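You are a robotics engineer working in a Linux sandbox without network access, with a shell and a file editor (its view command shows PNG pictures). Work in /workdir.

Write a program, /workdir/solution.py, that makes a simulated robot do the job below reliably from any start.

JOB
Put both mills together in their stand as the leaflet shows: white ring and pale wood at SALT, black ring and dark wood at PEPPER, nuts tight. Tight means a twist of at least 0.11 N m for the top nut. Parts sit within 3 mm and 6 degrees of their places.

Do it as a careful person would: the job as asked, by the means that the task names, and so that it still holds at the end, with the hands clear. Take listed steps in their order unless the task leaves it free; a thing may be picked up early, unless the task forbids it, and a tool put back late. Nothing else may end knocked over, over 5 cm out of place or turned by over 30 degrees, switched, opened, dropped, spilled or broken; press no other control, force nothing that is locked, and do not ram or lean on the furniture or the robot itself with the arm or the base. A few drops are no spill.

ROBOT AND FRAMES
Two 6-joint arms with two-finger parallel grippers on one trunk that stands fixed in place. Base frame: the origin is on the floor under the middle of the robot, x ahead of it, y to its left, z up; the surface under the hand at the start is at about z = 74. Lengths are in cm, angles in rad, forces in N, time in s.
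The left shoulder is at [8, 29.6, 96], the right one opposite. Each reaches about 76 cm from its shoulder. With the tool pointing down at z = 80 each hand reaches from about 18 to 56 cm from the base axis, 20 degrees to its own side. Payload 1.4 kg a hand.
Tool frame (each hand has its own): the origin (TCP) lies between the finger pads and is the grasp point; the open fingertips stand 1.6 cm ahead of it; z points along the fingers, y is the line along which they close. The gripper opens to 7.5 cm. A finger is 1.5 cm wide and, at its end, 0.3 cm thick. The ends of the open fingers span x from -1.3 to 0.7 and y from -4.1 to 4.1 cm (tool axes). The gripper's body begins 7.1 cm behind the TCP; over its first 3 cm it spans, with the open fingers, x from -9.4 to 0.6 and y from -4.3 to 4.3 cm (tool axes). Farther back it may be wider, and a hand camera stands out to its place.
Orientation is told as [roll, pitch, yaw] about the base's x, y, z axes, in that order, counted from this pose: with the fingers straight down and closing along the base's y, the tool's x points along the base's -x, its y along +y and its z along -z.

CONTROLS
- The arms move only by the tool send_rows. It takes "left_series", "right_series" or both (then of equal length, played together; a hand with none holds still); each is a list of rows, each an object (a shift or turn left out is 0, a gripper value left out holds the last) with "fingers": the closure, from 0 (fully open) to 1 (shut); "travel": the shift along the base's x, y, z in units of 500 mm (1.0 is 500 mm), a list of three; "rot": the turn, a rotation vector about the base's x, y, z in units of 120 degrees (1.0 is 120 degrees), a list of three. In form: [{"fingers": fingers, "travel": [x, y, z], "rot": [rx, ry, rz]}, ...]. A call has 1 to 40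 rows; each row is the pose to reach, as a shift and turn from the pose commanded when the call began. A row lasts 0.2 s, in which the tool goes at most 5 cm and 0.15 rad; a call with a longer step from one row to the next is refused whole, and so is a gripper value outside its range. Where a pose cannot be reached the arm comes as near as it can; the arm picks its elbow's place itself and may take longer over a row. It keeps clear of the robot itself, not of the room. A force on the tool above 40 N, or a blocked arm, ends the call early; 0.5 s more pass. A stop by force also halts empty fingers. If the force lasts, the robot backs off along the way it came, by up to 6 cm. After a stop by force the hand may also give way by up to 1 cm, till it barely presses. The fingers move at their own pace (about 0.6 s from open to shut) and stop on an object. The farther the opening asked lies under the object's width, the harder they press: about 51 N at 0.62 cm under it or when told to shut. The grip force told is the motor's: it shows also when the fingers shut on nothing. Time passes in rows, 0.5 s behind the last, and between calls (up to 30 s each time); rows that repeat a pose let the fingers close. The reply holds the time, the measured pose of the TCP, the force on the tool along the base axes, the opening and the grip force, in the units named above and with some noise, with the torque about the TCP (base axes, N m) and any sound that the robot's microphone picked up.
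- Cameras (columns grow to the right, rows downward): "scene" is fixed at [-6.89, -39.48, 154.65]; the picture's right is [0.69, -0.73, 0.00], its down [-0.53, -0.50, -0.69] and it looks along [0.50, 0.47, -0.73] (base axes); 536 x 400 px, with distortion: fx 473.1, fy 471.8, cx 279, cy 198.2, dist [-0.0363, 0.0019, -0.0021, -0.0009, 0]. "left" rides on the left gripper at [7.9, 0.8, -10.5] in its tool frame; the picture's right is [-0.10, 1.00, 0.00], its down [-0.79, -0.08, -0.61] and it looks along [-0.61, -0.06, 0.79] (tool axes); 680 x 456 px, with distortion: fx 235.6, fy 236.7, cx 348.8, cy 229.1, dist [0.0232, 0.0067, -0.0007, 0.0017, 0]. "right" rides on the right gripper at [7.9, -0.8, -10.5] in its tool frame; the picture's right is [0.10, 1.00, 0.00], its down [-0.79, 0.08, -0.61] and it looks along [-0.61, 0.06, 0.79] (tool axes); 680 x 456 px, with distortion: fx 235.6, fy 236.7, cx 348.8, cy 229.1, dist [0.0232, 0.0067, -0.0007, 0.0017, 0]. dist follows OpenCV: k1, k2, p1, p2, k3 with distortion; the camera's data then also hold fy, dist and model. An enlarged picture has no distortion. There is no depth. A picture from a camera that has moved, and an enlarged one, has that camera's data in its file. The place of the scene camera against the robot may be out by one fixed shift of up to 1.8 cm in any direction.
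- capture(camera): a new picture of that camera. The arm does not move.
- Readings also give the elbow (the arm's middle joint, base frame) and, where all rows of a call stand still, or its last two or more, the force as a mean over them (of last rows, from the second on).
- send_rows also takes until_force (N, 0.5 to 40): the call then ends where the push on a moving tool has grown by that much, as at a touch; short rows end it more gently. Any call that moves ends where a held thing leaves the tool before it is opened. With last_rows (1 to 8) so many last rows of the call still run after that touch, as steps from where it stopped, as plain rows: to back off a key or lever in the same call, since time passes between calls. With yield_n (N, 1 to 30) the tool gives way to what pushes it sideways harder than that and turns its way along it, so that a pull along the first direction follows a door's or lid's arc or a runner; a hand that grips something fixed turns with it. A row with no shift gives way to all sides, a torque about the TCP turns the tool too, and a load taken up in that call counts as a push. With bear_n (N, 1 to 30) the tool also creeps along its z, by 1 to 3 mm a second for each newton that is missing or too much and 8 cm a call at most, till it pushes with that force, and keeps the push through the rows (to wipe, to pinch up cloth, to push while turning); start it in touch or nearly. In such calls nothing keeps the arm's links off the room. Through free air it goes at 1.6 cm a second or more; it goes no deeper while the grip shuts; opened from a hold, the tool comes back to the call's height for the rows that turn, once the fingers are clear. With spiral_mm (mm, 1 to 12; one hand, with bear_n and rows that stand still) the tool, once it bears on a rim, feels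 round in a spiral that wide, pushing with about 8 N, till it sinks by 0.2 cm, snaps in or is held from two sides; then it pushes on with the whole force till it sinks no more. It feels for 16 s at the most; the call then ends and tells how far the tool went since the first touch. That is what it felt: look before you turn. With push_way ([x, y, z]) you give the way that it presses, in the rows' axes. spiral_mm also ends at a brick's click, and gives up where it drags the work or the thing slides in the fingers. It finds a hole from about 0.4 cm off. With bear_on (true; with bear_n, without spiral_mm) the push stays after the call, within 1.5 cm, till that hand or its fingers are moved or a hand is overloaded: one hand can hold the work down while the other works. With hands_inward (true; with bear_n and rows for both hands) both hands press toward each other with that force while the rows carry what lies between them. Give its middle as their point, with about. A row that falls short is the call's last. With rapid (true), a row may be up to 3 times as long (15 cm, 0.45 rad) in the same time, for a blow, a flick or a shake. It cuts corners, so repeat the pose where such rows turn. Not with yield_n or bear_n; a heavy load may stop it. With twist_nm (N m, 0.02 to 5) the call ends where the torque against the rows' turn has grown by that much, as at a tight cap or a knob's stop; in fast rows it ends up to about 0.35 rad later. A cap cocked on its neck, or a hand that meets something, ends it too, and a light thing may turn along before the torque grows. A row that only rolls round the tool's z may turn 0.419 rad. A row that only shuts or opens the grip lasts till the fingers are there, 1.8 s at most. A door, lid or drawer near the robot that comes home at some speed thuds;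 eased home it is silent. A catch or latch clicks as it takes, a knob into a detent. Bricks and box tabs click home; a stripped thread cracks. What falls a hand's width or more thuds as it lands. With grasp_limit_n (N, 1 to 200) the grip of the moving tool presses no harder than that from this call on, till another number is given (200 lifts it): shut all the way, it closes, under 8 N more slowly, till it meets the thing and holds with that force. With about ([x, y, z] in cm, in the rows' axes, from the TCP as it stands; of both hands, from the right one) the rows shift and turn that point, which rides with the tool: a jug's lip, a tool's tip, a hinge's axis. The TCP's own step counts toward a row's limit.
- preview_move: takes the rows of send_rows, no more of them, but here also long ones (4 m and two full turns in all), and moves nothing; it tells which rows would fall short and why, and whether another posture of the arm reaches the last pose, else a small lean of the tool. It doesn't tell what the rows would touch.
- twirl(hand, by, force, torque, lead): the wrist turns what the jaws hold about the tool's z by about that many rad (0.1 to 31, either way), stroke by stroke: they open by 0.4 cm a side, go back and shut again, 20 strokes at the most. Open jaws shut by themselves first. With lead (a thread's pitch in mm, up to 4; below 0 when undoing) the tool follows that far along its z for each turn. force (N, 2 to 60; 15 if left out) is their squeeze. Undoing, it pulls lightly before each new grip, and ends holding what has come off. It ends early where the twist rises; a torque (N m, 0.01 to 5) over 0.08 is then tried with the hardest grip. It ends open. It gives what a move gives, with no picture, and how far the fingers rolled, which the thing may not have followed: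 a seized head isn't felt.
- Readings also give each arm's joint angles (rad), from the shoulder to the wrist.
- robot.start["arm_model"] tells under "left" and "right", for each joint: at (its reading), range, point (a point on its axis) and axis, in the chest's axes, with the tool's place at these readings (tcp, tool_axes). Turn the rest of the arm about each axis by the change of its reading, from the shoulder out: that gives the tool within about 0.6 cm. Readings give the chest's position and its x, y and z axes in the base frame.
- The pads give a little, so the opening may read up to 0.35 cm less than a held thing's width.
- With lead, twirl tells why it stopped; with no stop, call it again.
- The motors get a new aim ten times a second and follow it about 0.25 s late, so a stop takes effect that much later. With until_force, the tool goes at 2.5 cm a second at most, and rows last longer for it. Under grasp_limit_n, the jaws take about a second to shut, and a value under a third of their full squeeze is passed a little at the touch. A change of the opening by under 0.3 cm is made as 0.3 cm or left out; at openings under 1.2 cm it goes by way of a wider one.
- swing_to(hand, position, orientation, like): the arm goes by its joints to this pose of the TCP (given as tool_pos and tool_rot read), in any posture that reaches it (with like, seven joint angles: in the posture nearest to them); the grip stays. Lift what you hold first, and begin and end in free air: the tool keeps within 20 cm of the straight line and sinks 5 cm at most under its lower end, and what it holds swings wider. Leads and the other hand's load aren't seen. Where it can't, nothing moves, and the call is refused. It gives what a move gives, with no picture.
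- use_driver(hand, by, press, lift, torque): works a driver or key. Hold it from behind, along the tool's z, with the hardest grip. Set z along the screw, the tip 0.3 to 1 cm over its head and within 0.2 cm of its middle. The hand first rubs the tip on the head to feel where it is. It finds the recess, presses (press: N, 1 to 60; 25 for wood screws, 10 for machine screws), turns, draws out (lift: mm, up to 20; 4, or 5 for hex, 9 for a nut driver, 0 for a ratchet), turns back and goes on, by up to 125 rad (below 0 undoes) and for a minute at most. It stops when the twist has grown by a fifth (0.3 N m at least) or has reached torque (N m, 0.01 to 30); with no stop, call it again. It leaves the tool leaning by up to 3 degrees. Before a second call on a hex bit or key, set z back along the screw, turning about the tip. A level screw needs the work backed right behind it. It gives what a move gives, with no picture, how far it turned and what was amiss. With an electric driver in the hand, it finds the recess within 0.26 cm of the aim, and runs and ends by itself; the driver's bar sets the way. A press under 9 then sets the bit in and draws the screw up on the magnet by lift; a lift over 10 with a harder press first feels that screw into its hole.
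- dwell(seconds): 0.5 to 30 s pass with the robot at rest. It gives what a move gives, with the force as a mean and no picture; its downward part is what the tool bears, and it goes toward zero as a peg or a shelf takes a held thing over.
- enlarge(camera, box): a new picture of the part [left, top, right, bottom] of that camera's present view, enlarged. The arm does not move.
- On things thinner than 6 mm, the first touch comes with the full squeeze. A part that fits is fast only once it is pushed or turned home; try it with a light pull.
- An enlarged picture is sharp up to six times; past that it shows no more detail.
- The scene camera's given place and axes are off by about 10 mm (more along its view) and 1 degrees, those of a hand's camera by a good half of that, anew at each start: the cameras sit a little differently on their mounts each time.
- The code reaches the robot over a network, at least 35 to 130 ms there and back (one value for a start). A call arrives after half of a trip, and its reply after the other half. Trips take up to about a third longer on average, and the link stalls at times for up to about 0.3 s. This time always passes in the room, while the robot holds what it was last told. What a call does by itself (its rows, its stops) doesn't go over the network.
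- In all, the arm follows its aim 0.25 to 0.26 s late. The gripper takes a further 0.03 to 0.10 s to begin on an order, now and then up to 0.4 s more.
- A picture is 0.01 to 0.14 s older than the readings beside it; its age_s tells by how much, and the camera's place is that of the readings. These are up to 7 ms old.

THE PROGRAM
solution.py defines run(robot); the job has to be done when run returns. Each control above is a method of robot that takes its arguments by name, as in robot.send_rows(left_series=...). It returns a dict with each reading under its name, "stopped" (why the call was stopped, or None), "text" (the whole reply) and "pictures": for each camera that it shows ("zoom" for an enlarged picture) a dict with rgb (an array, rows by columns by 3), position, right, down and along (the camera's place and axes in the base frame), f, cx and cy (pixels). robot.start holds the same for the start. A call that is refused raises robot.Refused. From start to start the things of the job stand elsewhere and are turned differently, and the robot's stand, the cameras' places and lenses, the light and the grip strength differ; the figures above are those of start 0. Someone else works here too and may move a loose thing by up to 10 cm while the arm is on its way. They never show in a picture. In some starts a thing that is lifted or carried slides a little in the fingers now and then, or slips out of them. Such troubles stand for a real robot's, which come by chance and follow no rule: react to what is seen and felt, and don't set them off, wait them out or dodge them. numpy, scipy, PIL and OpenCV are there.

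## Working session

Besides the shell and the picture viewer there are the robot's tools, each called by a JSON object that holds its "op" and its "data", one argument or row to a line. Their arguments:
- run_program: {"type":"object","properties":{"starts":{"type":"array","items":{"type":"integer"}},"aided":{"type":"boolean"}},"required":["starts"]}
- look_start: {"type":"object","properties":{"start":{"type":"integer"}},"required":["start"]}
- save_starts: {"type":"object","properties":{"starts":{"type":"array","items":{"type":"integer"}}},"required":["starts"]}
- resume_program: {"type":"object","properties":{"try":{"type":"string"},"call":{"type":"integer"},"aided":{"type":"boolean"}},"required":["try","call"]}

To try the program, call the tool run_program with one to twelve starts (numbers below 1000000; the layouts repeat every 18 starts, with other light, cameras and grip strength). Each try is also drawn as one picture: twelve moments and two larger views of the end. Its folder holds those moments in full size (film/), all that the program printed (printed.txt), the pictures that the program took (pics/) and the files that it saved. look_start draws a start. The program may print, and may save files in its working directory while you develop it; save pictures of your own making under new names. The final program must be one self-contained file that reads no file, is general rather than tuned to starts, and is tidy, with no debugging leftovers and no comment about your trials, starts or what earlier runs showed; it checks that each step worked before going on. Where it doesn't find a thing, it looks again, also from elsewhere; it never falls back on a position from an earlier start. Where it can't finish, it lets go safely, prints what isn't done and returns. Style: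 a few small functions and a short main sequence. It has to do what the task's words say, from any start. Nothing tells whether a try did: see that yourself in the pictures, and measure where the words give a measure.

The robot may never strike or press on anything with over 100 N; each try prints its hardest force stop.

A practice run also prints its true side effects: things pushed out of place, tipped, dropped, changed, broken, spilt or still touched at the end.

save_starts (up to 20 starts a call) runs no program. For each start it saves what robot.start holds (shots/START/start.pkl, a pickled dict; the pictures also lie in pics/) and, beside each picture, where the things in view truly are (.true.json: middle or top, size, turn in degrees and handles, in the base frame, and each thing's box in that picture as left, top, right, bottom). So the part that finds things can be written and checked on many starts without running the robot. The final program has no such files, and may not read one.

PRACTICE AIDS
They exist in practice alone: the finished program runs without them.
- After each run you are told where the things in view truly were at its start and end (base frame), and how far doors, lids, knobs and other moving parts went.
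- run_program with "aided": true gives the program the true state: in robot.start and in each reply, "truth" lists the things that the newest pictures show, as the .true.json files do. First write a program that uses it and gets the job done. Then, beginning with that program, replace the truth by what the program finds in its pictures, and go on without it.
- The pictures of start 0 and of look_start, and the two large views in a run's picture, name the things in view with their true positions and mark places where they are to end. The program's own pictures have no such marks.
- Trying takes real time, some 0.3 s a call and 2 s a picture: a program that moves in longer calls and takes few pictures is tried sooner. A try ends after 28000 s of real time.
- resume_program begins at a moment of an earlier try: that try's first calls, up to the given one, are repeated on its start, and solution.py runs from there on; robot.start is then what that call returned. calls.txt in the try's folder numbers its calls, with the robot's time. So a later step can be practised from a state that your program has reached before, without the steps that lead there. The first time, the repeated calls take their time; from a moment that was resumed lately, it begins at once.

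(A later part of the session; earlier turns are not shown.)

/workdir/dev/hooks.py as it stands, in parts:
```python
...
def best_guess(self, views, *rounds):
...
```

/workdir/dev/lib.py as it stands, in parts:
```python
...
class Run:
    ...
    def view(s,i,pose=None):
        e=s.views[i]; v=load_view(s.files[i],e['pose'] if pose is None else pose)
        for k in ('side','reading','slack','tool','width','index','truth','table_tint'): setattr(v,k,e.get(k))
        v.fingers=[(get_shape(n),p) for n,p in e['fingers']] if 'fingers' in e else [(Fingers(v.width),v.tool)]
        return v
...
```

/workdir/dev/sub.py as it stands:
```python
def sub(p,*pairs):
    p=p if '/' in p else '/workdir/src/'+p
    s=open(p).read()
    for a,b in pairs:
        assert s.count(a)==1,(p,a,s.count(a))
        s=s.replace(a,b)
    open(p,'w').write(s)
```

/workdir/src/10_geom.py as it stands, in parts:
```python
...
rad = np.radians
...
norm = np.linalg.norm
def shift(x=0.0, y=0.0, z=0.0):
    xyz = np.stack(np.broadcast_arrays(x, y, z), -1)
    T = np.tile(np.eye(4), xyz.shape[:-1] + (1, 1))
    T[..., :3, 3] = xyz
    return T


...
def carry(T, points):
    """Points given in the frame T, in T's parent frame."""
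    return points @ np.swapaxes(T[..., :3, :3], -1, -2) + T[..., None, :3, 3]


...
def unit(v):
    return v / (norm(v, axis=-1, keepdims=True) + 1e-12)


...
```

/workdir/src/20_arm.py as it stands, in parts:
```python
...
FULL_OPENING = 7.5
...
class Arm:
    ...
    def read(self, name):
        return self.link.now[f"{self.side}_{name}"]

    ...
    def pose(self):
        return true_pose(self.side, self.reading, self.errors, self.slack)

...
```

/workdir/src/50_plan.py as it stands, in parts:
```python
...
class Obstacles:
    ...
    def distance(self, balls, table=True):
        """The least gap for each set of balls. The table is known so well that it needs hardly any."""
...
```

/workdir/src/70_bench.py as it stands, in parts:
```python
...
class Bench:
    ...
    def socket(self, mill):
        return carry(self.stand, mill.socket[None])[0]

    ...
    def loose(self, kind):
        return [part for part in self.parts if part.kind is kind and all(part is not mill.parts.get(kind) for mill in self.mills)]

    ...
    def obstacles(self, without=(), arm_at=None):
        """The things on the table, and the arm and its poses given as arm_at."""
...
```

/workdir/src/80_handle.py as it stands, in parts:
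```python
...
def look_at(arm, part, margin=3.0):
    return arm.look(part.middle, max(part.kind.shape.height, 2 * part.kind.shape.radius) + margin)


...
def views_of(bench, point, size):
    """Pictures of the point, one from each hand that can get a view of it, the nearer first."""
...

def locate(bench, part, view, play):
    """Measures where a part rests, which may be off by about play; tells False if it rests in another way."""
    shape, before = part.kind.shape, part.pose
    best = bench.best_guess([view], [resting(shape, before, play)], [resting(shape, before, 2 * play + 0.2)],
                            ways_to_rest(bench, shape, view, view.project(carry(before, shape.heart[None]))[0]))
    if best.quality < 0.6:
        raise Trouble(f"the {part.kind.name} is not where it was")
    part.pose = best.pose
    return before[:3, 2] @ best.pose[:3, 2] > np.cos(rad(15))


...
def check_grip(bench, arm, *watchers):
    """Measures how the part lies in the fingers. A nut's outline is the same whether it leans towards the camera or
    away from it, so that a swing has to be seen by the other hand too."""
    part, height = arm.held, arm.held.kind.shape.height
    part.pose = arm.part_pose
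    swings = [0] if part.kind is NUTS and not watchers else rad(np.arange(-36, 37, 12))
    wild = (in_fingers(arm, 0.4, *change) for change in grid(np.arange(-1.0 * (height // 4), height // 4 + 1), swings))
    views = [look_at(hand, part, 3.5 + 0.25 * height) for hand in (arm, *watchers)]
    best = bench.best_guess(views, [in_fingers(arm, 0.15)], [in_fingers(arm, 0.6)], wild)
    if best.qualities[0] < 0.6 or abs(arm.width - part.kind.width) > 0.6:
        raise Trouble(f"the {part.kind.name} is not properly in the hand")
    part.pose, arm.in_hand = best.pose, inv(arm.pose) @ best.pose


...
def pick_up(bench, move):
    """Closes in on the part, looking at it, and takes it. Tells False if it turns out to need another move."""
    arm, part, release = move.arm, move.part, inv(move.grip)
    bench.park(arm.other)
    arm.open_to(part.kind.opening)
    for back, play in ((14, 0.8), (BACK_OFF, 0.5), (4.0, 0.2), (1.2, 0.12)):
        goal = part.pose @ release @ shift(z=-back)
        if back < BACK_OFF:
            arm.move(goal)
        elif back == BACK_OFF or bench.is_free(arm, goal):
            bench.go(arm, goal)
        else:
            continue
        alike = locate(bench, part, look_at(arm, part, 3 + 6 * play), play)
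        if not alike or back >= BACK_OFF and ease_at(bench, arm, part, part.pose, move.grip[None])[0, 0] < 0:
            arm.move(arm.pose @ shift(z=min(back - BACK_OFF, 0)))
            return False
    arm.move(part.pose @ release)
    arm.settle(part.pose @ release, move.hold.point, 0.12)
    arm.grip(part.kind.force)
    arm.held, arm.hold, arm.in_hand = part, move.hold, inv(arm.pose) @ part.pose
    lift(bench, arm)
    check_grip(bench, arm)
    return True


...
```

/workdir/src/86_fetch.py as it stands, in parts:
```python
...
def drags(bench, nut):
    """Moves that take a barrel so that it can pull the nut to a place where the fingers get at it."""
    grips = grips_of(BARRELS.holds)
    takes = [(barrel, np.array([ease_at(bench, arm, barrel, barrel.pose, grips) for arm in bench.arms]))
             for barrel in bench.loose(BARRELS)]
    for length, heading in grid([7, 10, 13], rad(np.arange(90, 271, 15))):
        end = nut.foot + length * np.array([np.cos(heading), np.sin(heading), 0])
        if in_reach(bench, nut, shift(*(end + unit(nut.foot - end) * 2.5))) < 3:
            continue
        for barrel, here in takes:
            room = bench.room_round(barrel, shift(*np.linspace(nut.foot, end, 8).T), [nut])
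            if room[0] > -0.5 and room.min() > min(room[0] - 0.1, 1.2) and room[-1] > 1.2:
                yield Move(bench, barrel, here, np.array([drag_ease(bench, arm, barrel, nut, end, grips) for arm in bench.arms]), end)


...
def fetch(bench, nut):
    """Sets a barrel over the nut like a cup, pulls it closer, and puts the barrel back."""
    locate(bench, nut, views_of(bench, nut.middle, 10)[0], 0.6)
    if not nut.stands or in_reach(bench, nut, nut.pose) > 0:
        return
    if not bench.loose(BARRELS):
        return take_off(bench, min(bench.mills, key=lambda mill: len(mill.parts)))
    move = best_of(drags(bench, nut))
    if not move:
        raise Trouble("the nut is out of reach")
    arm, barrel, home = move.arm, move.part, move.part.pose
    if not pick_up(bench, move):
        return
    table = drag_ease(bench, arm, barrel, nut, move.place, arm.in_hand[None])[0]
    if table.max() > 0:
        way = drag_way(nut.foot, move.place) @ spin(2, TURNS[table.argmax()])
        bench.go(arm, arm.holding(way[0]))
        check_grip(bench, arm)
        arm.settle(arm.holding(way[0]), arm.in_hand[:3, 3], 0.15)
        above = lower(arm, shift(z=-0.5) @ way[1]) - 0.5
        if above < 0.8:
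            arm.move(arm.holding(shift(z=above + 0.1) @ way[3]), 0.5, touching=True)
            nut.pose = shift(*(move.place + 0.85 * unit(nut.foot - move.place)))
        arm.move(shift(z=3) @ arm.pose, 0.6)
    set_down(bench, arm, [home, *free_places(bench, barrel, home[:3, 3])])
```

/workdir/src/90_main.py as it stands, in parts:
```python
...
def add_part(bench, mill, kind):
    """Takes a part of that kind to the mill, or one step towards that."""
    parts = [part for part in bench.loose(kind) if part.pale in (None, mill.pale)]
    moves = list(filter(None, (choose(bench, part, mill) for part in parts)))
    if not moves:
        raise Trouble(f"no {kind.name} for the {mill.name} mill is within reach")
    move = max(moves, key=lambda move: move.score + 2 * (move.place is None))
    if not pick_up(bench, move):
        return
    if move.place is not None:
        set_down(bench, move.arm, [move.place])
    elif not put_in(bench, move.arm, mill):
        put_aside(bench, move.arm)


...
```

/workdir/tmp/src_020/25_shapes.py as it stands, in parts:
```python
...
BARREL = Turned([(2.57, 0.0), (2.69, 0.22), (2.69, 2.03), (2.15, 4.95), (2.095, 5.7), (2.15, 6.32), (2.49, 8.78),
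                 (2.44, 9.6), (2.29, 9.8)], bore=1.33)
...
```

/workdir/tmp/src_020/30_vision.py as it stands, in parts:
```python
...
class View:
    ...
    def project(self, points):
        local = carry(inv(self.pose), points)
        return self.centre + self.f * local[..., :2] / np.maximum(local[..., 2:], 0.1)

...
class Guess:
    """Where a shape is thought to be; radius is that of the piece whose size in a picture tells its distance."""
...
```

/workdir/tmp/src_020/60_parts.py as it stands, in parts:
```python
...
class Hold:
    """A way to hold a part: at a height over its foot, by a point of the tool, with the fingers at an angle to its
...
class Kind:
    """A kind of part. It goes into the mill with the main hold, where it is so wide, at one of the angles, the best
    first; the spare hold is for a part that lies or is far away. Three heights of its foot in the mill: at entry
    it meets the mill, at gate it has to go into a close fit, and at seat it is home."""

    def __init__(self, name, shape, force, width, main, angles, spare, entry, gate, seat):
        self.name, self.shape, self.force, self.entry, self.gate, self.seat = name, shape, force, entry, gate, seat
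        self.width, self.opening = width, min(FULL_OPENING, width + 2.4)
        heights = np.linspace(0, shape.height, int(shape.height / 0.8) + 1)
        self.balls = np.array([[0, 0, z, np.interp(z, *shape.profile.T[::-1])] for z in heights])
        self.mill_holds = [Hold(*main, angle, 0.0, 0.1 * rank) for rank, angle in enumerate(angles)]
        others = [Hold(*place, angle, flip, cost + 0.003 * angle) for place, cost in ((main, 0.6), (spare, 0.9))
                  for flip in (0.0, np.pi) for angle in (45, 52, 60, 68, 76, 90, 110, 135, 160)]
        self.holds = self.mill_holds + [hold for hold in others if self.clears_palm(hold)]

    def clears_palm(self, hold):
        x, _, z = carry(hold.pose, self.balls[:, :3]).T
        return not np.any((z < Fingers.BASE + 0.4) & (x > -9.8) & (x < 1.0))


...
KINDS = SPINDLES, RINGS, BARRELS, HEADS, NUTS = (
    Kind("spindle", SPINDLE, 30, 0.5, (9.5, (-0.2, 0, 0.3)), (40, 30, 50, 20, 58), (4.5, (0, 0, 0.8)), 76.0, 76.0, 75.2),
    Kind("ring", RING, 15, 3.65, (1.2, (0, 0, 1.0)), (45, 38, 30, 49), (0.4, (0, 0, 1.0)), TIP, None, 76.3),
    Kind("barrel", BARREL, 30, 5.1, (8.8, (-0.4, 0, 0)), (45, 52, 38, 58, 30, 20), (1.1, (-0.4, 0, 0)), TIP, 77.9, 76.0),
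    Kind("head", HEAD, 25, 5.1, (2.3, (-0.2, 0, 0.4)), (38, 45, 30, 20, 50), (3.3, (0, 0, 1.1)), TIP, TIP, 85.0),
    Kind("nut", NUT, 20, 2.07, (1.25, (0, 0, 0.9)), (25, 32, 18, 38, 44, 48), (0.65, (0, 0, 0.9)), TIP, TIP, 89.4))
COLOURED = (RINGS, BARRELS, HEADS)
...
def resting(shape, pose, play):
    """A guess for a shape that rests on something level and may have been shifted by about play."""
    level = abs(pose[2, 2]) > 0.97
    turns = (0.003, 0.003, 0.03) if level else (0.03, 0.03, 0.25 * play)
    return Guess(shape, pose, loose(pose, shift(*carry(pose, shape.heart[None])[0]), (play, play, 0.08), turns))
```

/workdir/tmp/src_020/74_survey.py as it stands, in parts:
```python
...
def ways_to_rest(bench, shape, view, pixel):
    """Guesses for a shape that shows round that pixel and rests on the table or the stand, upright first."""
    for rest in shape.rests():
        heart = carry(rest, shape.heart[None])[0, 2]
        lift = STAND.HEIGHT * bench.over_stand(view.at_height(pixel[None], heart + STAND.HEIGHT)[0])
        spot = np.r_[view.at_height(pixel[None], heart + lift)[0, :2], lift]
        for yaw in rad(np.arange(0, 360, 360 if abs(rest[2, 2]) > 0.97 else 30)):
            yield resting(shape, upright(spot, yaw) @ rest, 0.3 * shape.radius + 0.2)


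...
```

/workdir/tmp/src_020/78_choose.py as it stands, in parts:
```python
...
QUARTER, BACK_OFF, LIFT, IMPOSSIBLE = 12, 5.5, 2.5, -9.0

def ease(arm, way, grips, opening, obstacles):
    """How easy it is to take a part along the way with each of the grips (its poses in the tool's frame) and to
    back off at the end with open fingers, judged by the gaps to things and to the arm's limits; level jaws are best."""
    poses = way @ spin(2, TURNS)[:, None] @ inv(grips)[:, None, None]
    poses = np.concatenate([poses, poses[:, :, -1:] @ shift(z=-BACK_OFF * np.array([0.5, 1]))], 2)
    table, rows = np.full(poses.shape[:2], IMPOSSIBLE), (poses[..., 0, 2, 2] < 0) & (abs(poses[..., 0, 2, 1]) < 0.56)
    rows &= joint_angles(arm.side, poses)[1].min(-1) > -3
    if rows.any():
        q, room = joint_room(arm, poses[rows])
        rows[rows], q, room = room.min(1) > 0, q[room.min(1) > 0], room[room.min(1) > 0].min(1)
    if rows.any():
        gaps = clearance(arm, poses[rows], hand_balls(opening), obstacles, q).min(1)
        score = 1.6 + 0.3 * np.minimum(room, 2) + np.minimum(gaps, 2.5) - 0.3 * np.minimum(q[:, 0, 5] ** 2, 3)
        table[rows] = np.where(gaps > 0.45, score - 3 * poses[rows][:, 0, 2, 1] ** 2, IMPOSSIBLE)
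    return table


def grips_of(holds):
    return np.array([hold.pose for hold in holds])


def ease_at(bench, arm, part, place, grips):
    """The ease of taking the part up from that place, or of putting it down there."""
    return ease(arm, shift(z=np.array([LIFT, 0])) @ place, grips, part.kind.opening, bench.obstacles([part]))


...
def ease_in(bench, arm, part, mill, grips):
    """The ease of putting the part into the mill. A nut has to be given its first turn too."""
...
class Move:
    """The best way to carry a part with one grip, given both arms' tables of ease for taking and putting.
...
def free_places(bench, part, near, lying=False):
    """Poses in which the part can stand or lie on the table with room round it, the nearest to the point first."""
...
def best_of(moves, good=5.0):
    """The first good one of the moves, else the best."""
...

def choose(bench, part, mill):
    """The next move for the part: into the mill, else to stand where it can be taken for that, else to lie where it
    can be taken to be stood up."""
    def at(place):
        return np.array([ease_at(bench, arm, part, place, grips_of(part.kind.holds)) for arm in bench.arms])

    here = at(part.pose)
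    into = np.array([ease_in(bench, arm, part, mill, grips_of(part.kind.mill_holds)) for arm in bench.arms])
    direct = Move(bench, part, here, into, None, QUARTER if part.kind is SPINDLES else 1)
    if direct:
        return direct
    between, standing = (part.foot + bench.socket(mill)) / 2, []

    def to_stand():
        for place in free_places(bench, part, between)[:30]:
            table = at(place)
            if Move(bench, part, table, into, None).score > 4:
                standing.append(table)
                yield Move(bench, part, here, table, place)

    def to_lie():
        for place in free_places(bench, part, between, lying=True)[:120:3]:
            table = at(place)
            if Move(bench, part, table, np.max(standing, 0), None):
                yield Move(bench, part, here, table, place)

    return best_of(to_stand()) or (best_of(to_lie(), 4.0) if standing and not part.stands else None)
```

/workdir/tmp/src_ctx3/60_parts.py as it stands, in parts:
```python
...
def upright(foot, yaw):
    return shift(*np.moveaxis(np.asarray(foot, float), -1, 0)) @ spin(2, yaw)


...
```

View /workdir/tmp/a.png

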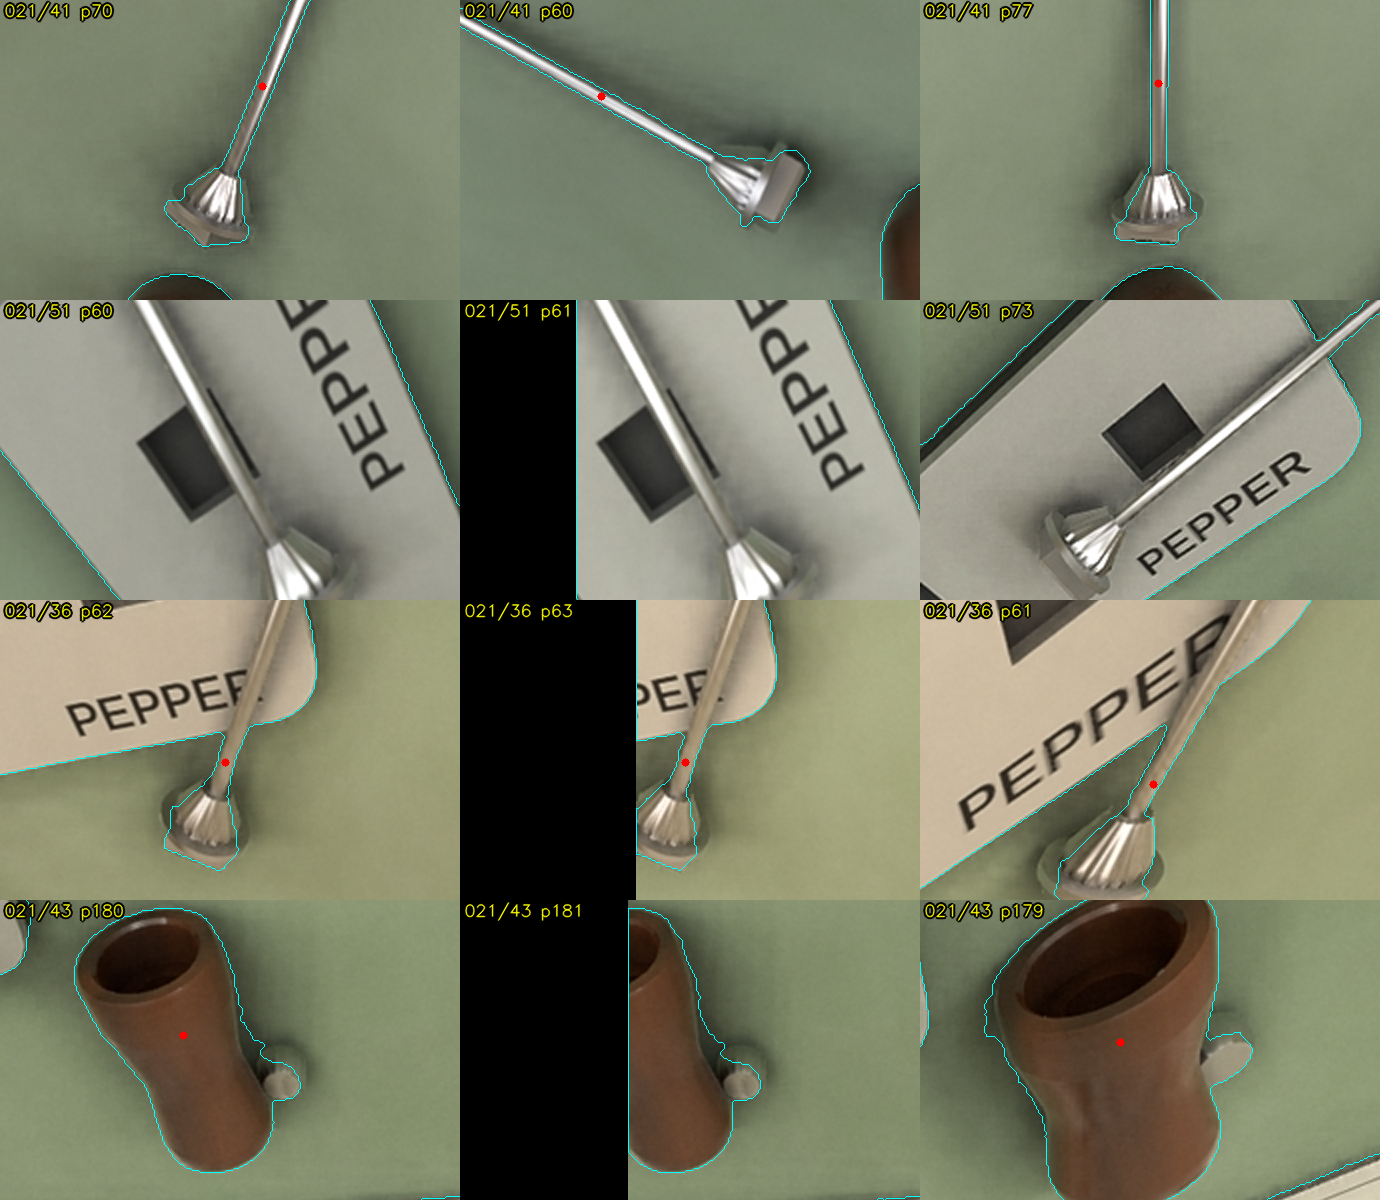

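```bash
cd /workdir
python3 - <<'EOF'
exec(open('dev/sub.py').read())
sub('60_parts.py',
("first; the spare hold is for a part that lies or is far away.","first; the spare holds are for a part that lies or is far away."),
("def __init__(self, name, shape, force, width, main, angles, spare, entry, gate, seat):","def __init__(self, name, shape, force, width, main, angles, spares, entry, gate, seat):"),
("""        others = [Hold(*place, angle, flip, cost + 0.003 * angle) for place, cost in ((main, 0.6), (spare, 0.9))
                  for flip in (0.0, np.pi) for angle in (45, 52, 60, 68, 76, 90, 110, 135, 160)]""",
"""        spares = [main] + [(height, (0, 0, depth)) for height, depth in spares]
        others = [Hold(*place, angle, flip, 0.6 + 0.15 * rank + 0.003 * angle) for rank, place in enumerate(spares)
                  for flip in (0.0, np.pi) for angle in (20, 35, 45, 52, 60, 68, 76, 90, 105, 120, 135, 145, 160)]"""),
("(40, 30, 50, 20, 58), (4.5, (0, 0, 0.8)),","(40, 30, 50, 20, 58), [(4.5, 0.9), (7, 1.1), (11, 1.2)],"),
("(45, 38, 30, 49), (0.4, (0, 0, 1.0)),","(45, 38, 30, 49), [(0.4, 1.0)],"),
("(45, 52, 38, 58, 30, 20), (1.1, (-0.4, 0, 0)),","(45, 52, 38, 58, 30, 20), [(8.7, 0.9), (5.5, 0.9), (1.2, 0.9)],"),
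("(38, 45, 30, 20, 50), (3.3, (0, 0, 1.1)),","(38, 45, 30, 20, 50), [(3.3, 1.1), (1.9, 1.0)],"),
("(25, 32, 18, 38, 44, 48), (0.65, (0, 0, 0.9)),","(25, 32, 18, 38, 44, 48), [(0.65, 1.0), (1.0, 1.15)],"),
('Kind("barrel", BARREL, 30, 5.1,','Kind("barrel", BARREL, 30, 4.7,'),
("min(FULL_OPENING, width + 2.4)","min(FULL_OPENING, max(width + 2.4, 1.5 * shape.radius * (width > 1) + 3.5 * (width > 4)))"),
('''    """A guess for a shape that rests on something level and may have been shifted by about play."""
    level = abs(pose[2, 2]) > 0.97
    turns = (0.003, 0.003, 0.03) if level else (0.03, 0.03, 0.25 * play)
    return Guess(shape, pose, loose(pose, shift(*carry(pose, shape.heart[None])[0]), (play, play, 0.08), turns))''',
'''    """A guess for a shape at rest that may have been shifted by about play; one that lies may lean on something."""
    give = 0 if abs(pose[2, 2]) > 0.97 else min(play, 0.7)
    turns = (0.003 + 0.09 * give, 0.003 + 0.09 * give, 0.03 + 0.2 * give)
    return Guess(shape, pose, loose(pose, shift(*carry(pose, shape.heart[None])[0]), (play, play, 0.08 + 0.3 * give), turns))'''))
sub('60_parts.py',("min(FULL_OPENING, max(width + 2.4, 1.5 * shape.radius * (width > 1) + 3.5 * (width > 4)))","FULL_OPENING if width > 4 else width + 2.4"))
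s=open('src/78_choose.py').read()
a=s.index('def choose(bench, part, mill):')
s=s[:a]+'''def ease_of_all(bench, part, place):
    return np.array([ease_at(bench, arm, part, place, grips_of(part.kind.holds)) for arm in bench.arms])


def effort(kind, tables):
    """From tables of ease, the effort of one step with each arm and hold."""
    best = np.full((*tables.shape[:-2], len(kind.holds)), IMPOSSIBLE)
    best[..., :tables.shape[-2]] = tables.max(-1)
    return np.where(best > 0, 6 - best + [hold.cost for hold in kind.holds], np.inf)


def some(places, count):
    """So many of the places, taken the more thinly the later they come."""
    return places[np.unique((np.linspace(0, 1, count) ** 1.5 * (len(places) - 1)).astype(int))] if len(places) else places


def choose(bench, part, mill):
    """The next move for the part: into the mill, else to the first of the places on the table by way of which it
    gets there with the least effort, being taken in another way at each."""
    kind, here = part.kind, ease_of_all(bench, part, part.pose)
    into = np.array([ease_in(bench, arm, part, mill, grips_of(kind.mill_holds)) for arm in bench.arms])
    direct = Move(bench, part, here, into, None, QUARTER if kind is SPINDLES else 1)
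    if direct or here.max() < 0:
        return direct
    places, tables, between = [], [], (part.foot + bench.socket(mill)) / 2
    for lying, count in ((False, 20), (True, 60)):
        places += list(some(free_places(bench, part, between, lying), count))
        tables += [ease_of_all(bench, part, place) for place in places[len(tables):]]
        steps, onward = effort(kind, np.array(tables)), np.full(len(places), np.inf)
        for _ in range(4):
            in_hand = np.minimum(effort(kind, into), (steps + onward[:, None, None]).min(0))
            onward = (steps + in_hand).min((1, 2))
        totals = (effort(kind, here) + steps).min((1, 2)) + onward
        if totals.min() < 12:
            break
    return Move(bench, part, here, tables[totals.argmin()], places[totals.argmin()]) if totals.min() < np.inf else None


def make_room(bench, part):
    """A move that takes a neighbour away from the part."""
    others = [other for kind in KINDS for other in bench.loose(kind) if other is not part and norm(other.middle - part.middle) < 15]
    for other in sorted(others, key=lambda other: norm(other.middle - part.middle)):
        here, places = ease_of_all(bench, other, other.pose), free_places(bench, other, other.foot, not other.stands)
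        places = places[norm(places[:, :3, 3] - part.middle, axis=1) > 22]
        move = best_of(Move(bench, other, here, ease_of_all(bench, other, place), place) for place in some(places, 20))
        if move:
            return move
    return None
'''
open('src/78_choose.py','w').write(s)
sub('78_choose.py',
("""        table[rows] = np.where(gaps > 0.45, score - 3 * poses[rows][:, 0, 2, 1] ** 2, IMPOSSIBLE)""",
"""        score -= 3 * poses[rows][:, 0, 2, 1] ** 2 + hiding(arm, poses[rows][:, -3:], obstacles)
        table[rows] = np.where(gaps > 0.45, np.maximum(score, 0.1), IMPOSSIBLE)"""),
('''def ease(arm, way, grips, opening, obstacles):''','''def hiding(arm, poses, obstacles):
    """How much the things hide from the camera, at each row of poses, what is between the fingers at its first."""
    aim = poses[:, :1, None, :3, 3]
    sights = aim + unit((poses @ arm.mount)[:, :, None, :3, 3] - aim) * np.arange(2.5, 11, 2)[:, None]
    return np.clip(0.7 - obstacles.distance(np.pad(sights, ((0, 0), (0, 0), (0, 0), (0, 1))), table=False), 0, 1).sum(1)


def ease(arm, way, grips, opening, obstacles):'''),
("judged by the gaps to things and to the arm's limits; level jaws are best.","judged by the gaps to things and to the arm's limits, and by the camera's\n    view; level jaws are best."))
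sub('86_fetch.py',
("""    grips = grips_of(BARRELS.holds)
    takes = [(barrel, np.array([ease_at(bench, arm, barrel, barrel.pose, grips) for arm in bench.arms]))
             for barrel in bench.loose(BARRELS)]
""","""    grips, takes = grips_of(BARRELS.holds), [(barrel, ease_of_all(bench, barrel, barrel.pose)) for barrel in bench.loose(BARRELS)]
"""))
sub('90_main.py',
("""    moves = list(filter(None, (choose(bench, part, mill) for part in parts)))
""","""    for part in parts:
        if not part.stands:
            locate(bench, part, views_of(bench, part.middle, 2 * part.kind.shape.radius + part.kind.shape.height + 5), 0.6)
    moves = list(filter(None, (choose(bench, part, mill) for part in parts)))
    moves = moves or list(filter(None, (make_room(bench, part) for part in parts)))
"""))
sub('80_handle.py',
("def locate(bench, part, view, play):","def locate(bench, part, views, play):"),
("""    best = bench.best_guess([view], [resting(shape, before, play)], [resting(shape, before, 2 * play + 0.2)],
                            ways_to_rest(bench, shape, view, view.project(carry(before, shape.heart[None]))[0]))""",
"""    best = bench.best_guess(views, [resting(shape, before, play)], [resting(shape, before, 2 * play + 0.2)],
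                            ways_to_rest(bench, shape, views[0], views[0].project(carry(before, shape.heart[None]))[0]))"""),
("locate(bench, part, look_at(arm, part, 3 + 6 * play), play)","locate(bench, part, [look_at(arm, part, 3 + 6 * play)], play)"),
("abs(arm.width - part.kind.width) > 0.6","abs(arm.width - part.kind.width) > 0.75"))
sub('86_fetch.py',("views_of(bench, nut.middle, 10)[0], 0.6)","views_of(bench, nut.middle, 10), 0.6)"))
sub('74_survey.py',
("""        for yaw in rad(np.arange(0, 360, 360 if abs(rest[2, 2]) > 0.97 else 30)):
            yield resting(shape, upright(spot, yaw) @ rest, 0.3 * shape.radius + 0.2)""",
"""        lies = abs(rest[2, 2]) < 0.97
        for yaw in rad(np.arange(0, 360, 30 if lies else 360)):
            yield resting(shape, upright(spot, yaw) @ rest, 0.2 + 0.3 * shape.radius + 0.1 * lies * shape.height)"""))
EOF
sed -i "s/def tag(kind,h): .*/def tag(kind,h): return f\"{carry(inv(h.pose),h.point[None])[0,2]:.1f}\/{np.degrees(np.arccos(-h.pose[2,2])):.0f}{'' if inv(h.pose)[2,0]<0 else 'f'}\"/" dev/t_choose.py
python3 dev/t_choose.py 021/36:242:spindle:1 021/37:194:spindle:1 021/43:439:barrel:1 021/44:329:ring:1 | cut -c1-330
```

```text
021/36:242:spindle:1 foot [62.7  22.67 75.69] axis [-0.86  0.51 -0.07] -> <__main__.Move object at 0x7fa56c180440> 0s
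  here [{}, {}]
  into [{'9.5/40': (23, 4.7), '9.5/30': (24, 4.7), '9.5/50': (22, 4.7), '9.5/20': (25, 4.7), '9.5/58': (21, 4.7)}, {'9.5/58': (1, 4.1)}]
  alone [{}, {}]
021/37:194:spindle:1 foot [53.02 26.33 75.79] axis [-0.96 -0.25 -0.08] -> ('left', '11.0/52f', np.float64(4.2), array([[ 0.,  0.,  1.],
       [37., 36., 74.]])) 11s
  here [{'11.0/45f': (1, 4.7), '11.0/52f': (1, 4.7), '11.0/60f': (1, 4.6), '11.0/68f': (1, 4.4), '11.0/76f': (2, 3.6)}, {}]
  into [{'9.5/40': (13, 4.7), '9.5/30': (9, 4.7), '9.5/50': (15, 4.7), '9.5/58': (11, 4.7)}, {'9.5/40': (6, 4.4), '9.5/50': (9, 4.7), '9.5/58': (8, 4.7)}]
  alone [{'4.5/45f': (5, 4.7), '4.5/52f': (5, 4.7), '4.5/60f': (5, 4.7), '4.5/68f': (5, 4.7), '4.5/76f': (5, 4.7), '4.5/90f': (5, 4.7), '4.5/105f': (1, 4.1), '7.0/45f': (3, 4.7), '7.0/52f': (3, 4.7), '7.0/60f': (3, 4.7), '7.0/68f': (4, 4.7), '7.0/76f': (5, 4.7), '7.0/90f': (5, 4.7), '7.0/105f': (3, 4.6), '11.0/45f': (1, 4.7), '1
021/43:439:barrel:1 foot [59.89 22.17 76.65] axis [ 1.    0.06 -0.01] -> ('left', '1.2/120', np.float64(2.5), array([[ 0.71, -0.71, -0.03],
       [28.73,  9.27, 76.75]])) 25s
  here [{'8.7/145': (1, 2.6), '5.5/120': (4, 2.6), '5.5/135': (4, 2.8), '5.5/145': (3, 2.9), '1.2/120': (2, 3.1), '1.2/135': (2, 3.0), '1.2/145': (3, 3.0)}, {}]
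  into [{'8.8/45': (9, 4.7), '8.8/52': (12, 4.7), '8.8/58': (11, 4.7)}, {'8.8/45': (5, 4.3), '8.8/52': (10, 4.7), '8.8/58': (13, 4.7)}]
  alone [{'8.8/135': (3, 3.6), '8.8/145': (3, 3.2), '8.7/135': (7, 4.0), '8.7/145': (6, 3.3), '5.5/120': (4, 4.4), '5.5/135': (7, 4.0), '5.5/145': (7, 3.0), '1.2/120': (2, 3.1), '1.2/135': (2, 3.0), '1.2/145': (3, 3.0)}, {}]
021/44:329:ring:1 foot [38.28 16.15 73.99] axis [-0. -0.  1.] -> ('left', '1.2/45', np.float64(2.5), None) 0s
  here [{'1.2/45': (3, 1.9), '1.2/38': (3, 2.1), '1.2/30': (5, 2.0), '1.2/20': (8, 2.6), '1.2/35': (5, 2.0), '1.2/20f': (12, 4.4), '1.2/35f': (3, 3.4)}, {'1.2/45': (1, 0.1), '1.2/38': (2, 0.1), '1.2/30': (4, 1.0), '1.2/35': (3, 0.3)}]
  into [{'1.2/45': (2, 3.0), '1.2/49': (2, 4.2)}, {'1.2/45': (7, 4.6), '1.2/49': (10, 4.7)}]
  alone [{'1.2/45': (24, 4.7), '1.2/38': (25, 4.7), '1.2/30': (27, 4.7), '1.2/49': (22, 4.7), '1.2/20': (29, 4.7), '1.2/35': (26, 4.7), '1.2/52': (20, 4.6), '1.2/20f': (35, 4.5), '1.2/35f': (19, 4.5)}, {'1.2/45': (15, 4.7), '1.2/38': (16, 4.7), '1.2/30': (13, 4.7), '1.2/49': (15, 4.7), '1.2/35': (15, 4.7), '1.2/52': (15, 4.7), '
```

```bash
cd /workdir && ls && wc -l src/*.py && ls tries 2>/dev/null | tail -5
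```

```text
__pycache__
build.sh
dev
mk.sh
mont.py
pics
runs
shots
solution.py
src
start0
tmp
  129 src/10_geom.py
  211 src/20_arm.py
  185 src/25_shapes.py
  213 src/30_vision.py
   96 src/40_calib.py
  127 src/50_plan.py
   77 src/60_parts.py
  128 src/70_bench.py
  182 src/74_survey.py
  156 src/78_choose.py
  162 src/80_handle.py
  184 src/84_mill.py
   68 src/86_fetch.py
  121 src/90_main.py
 2039 total
```

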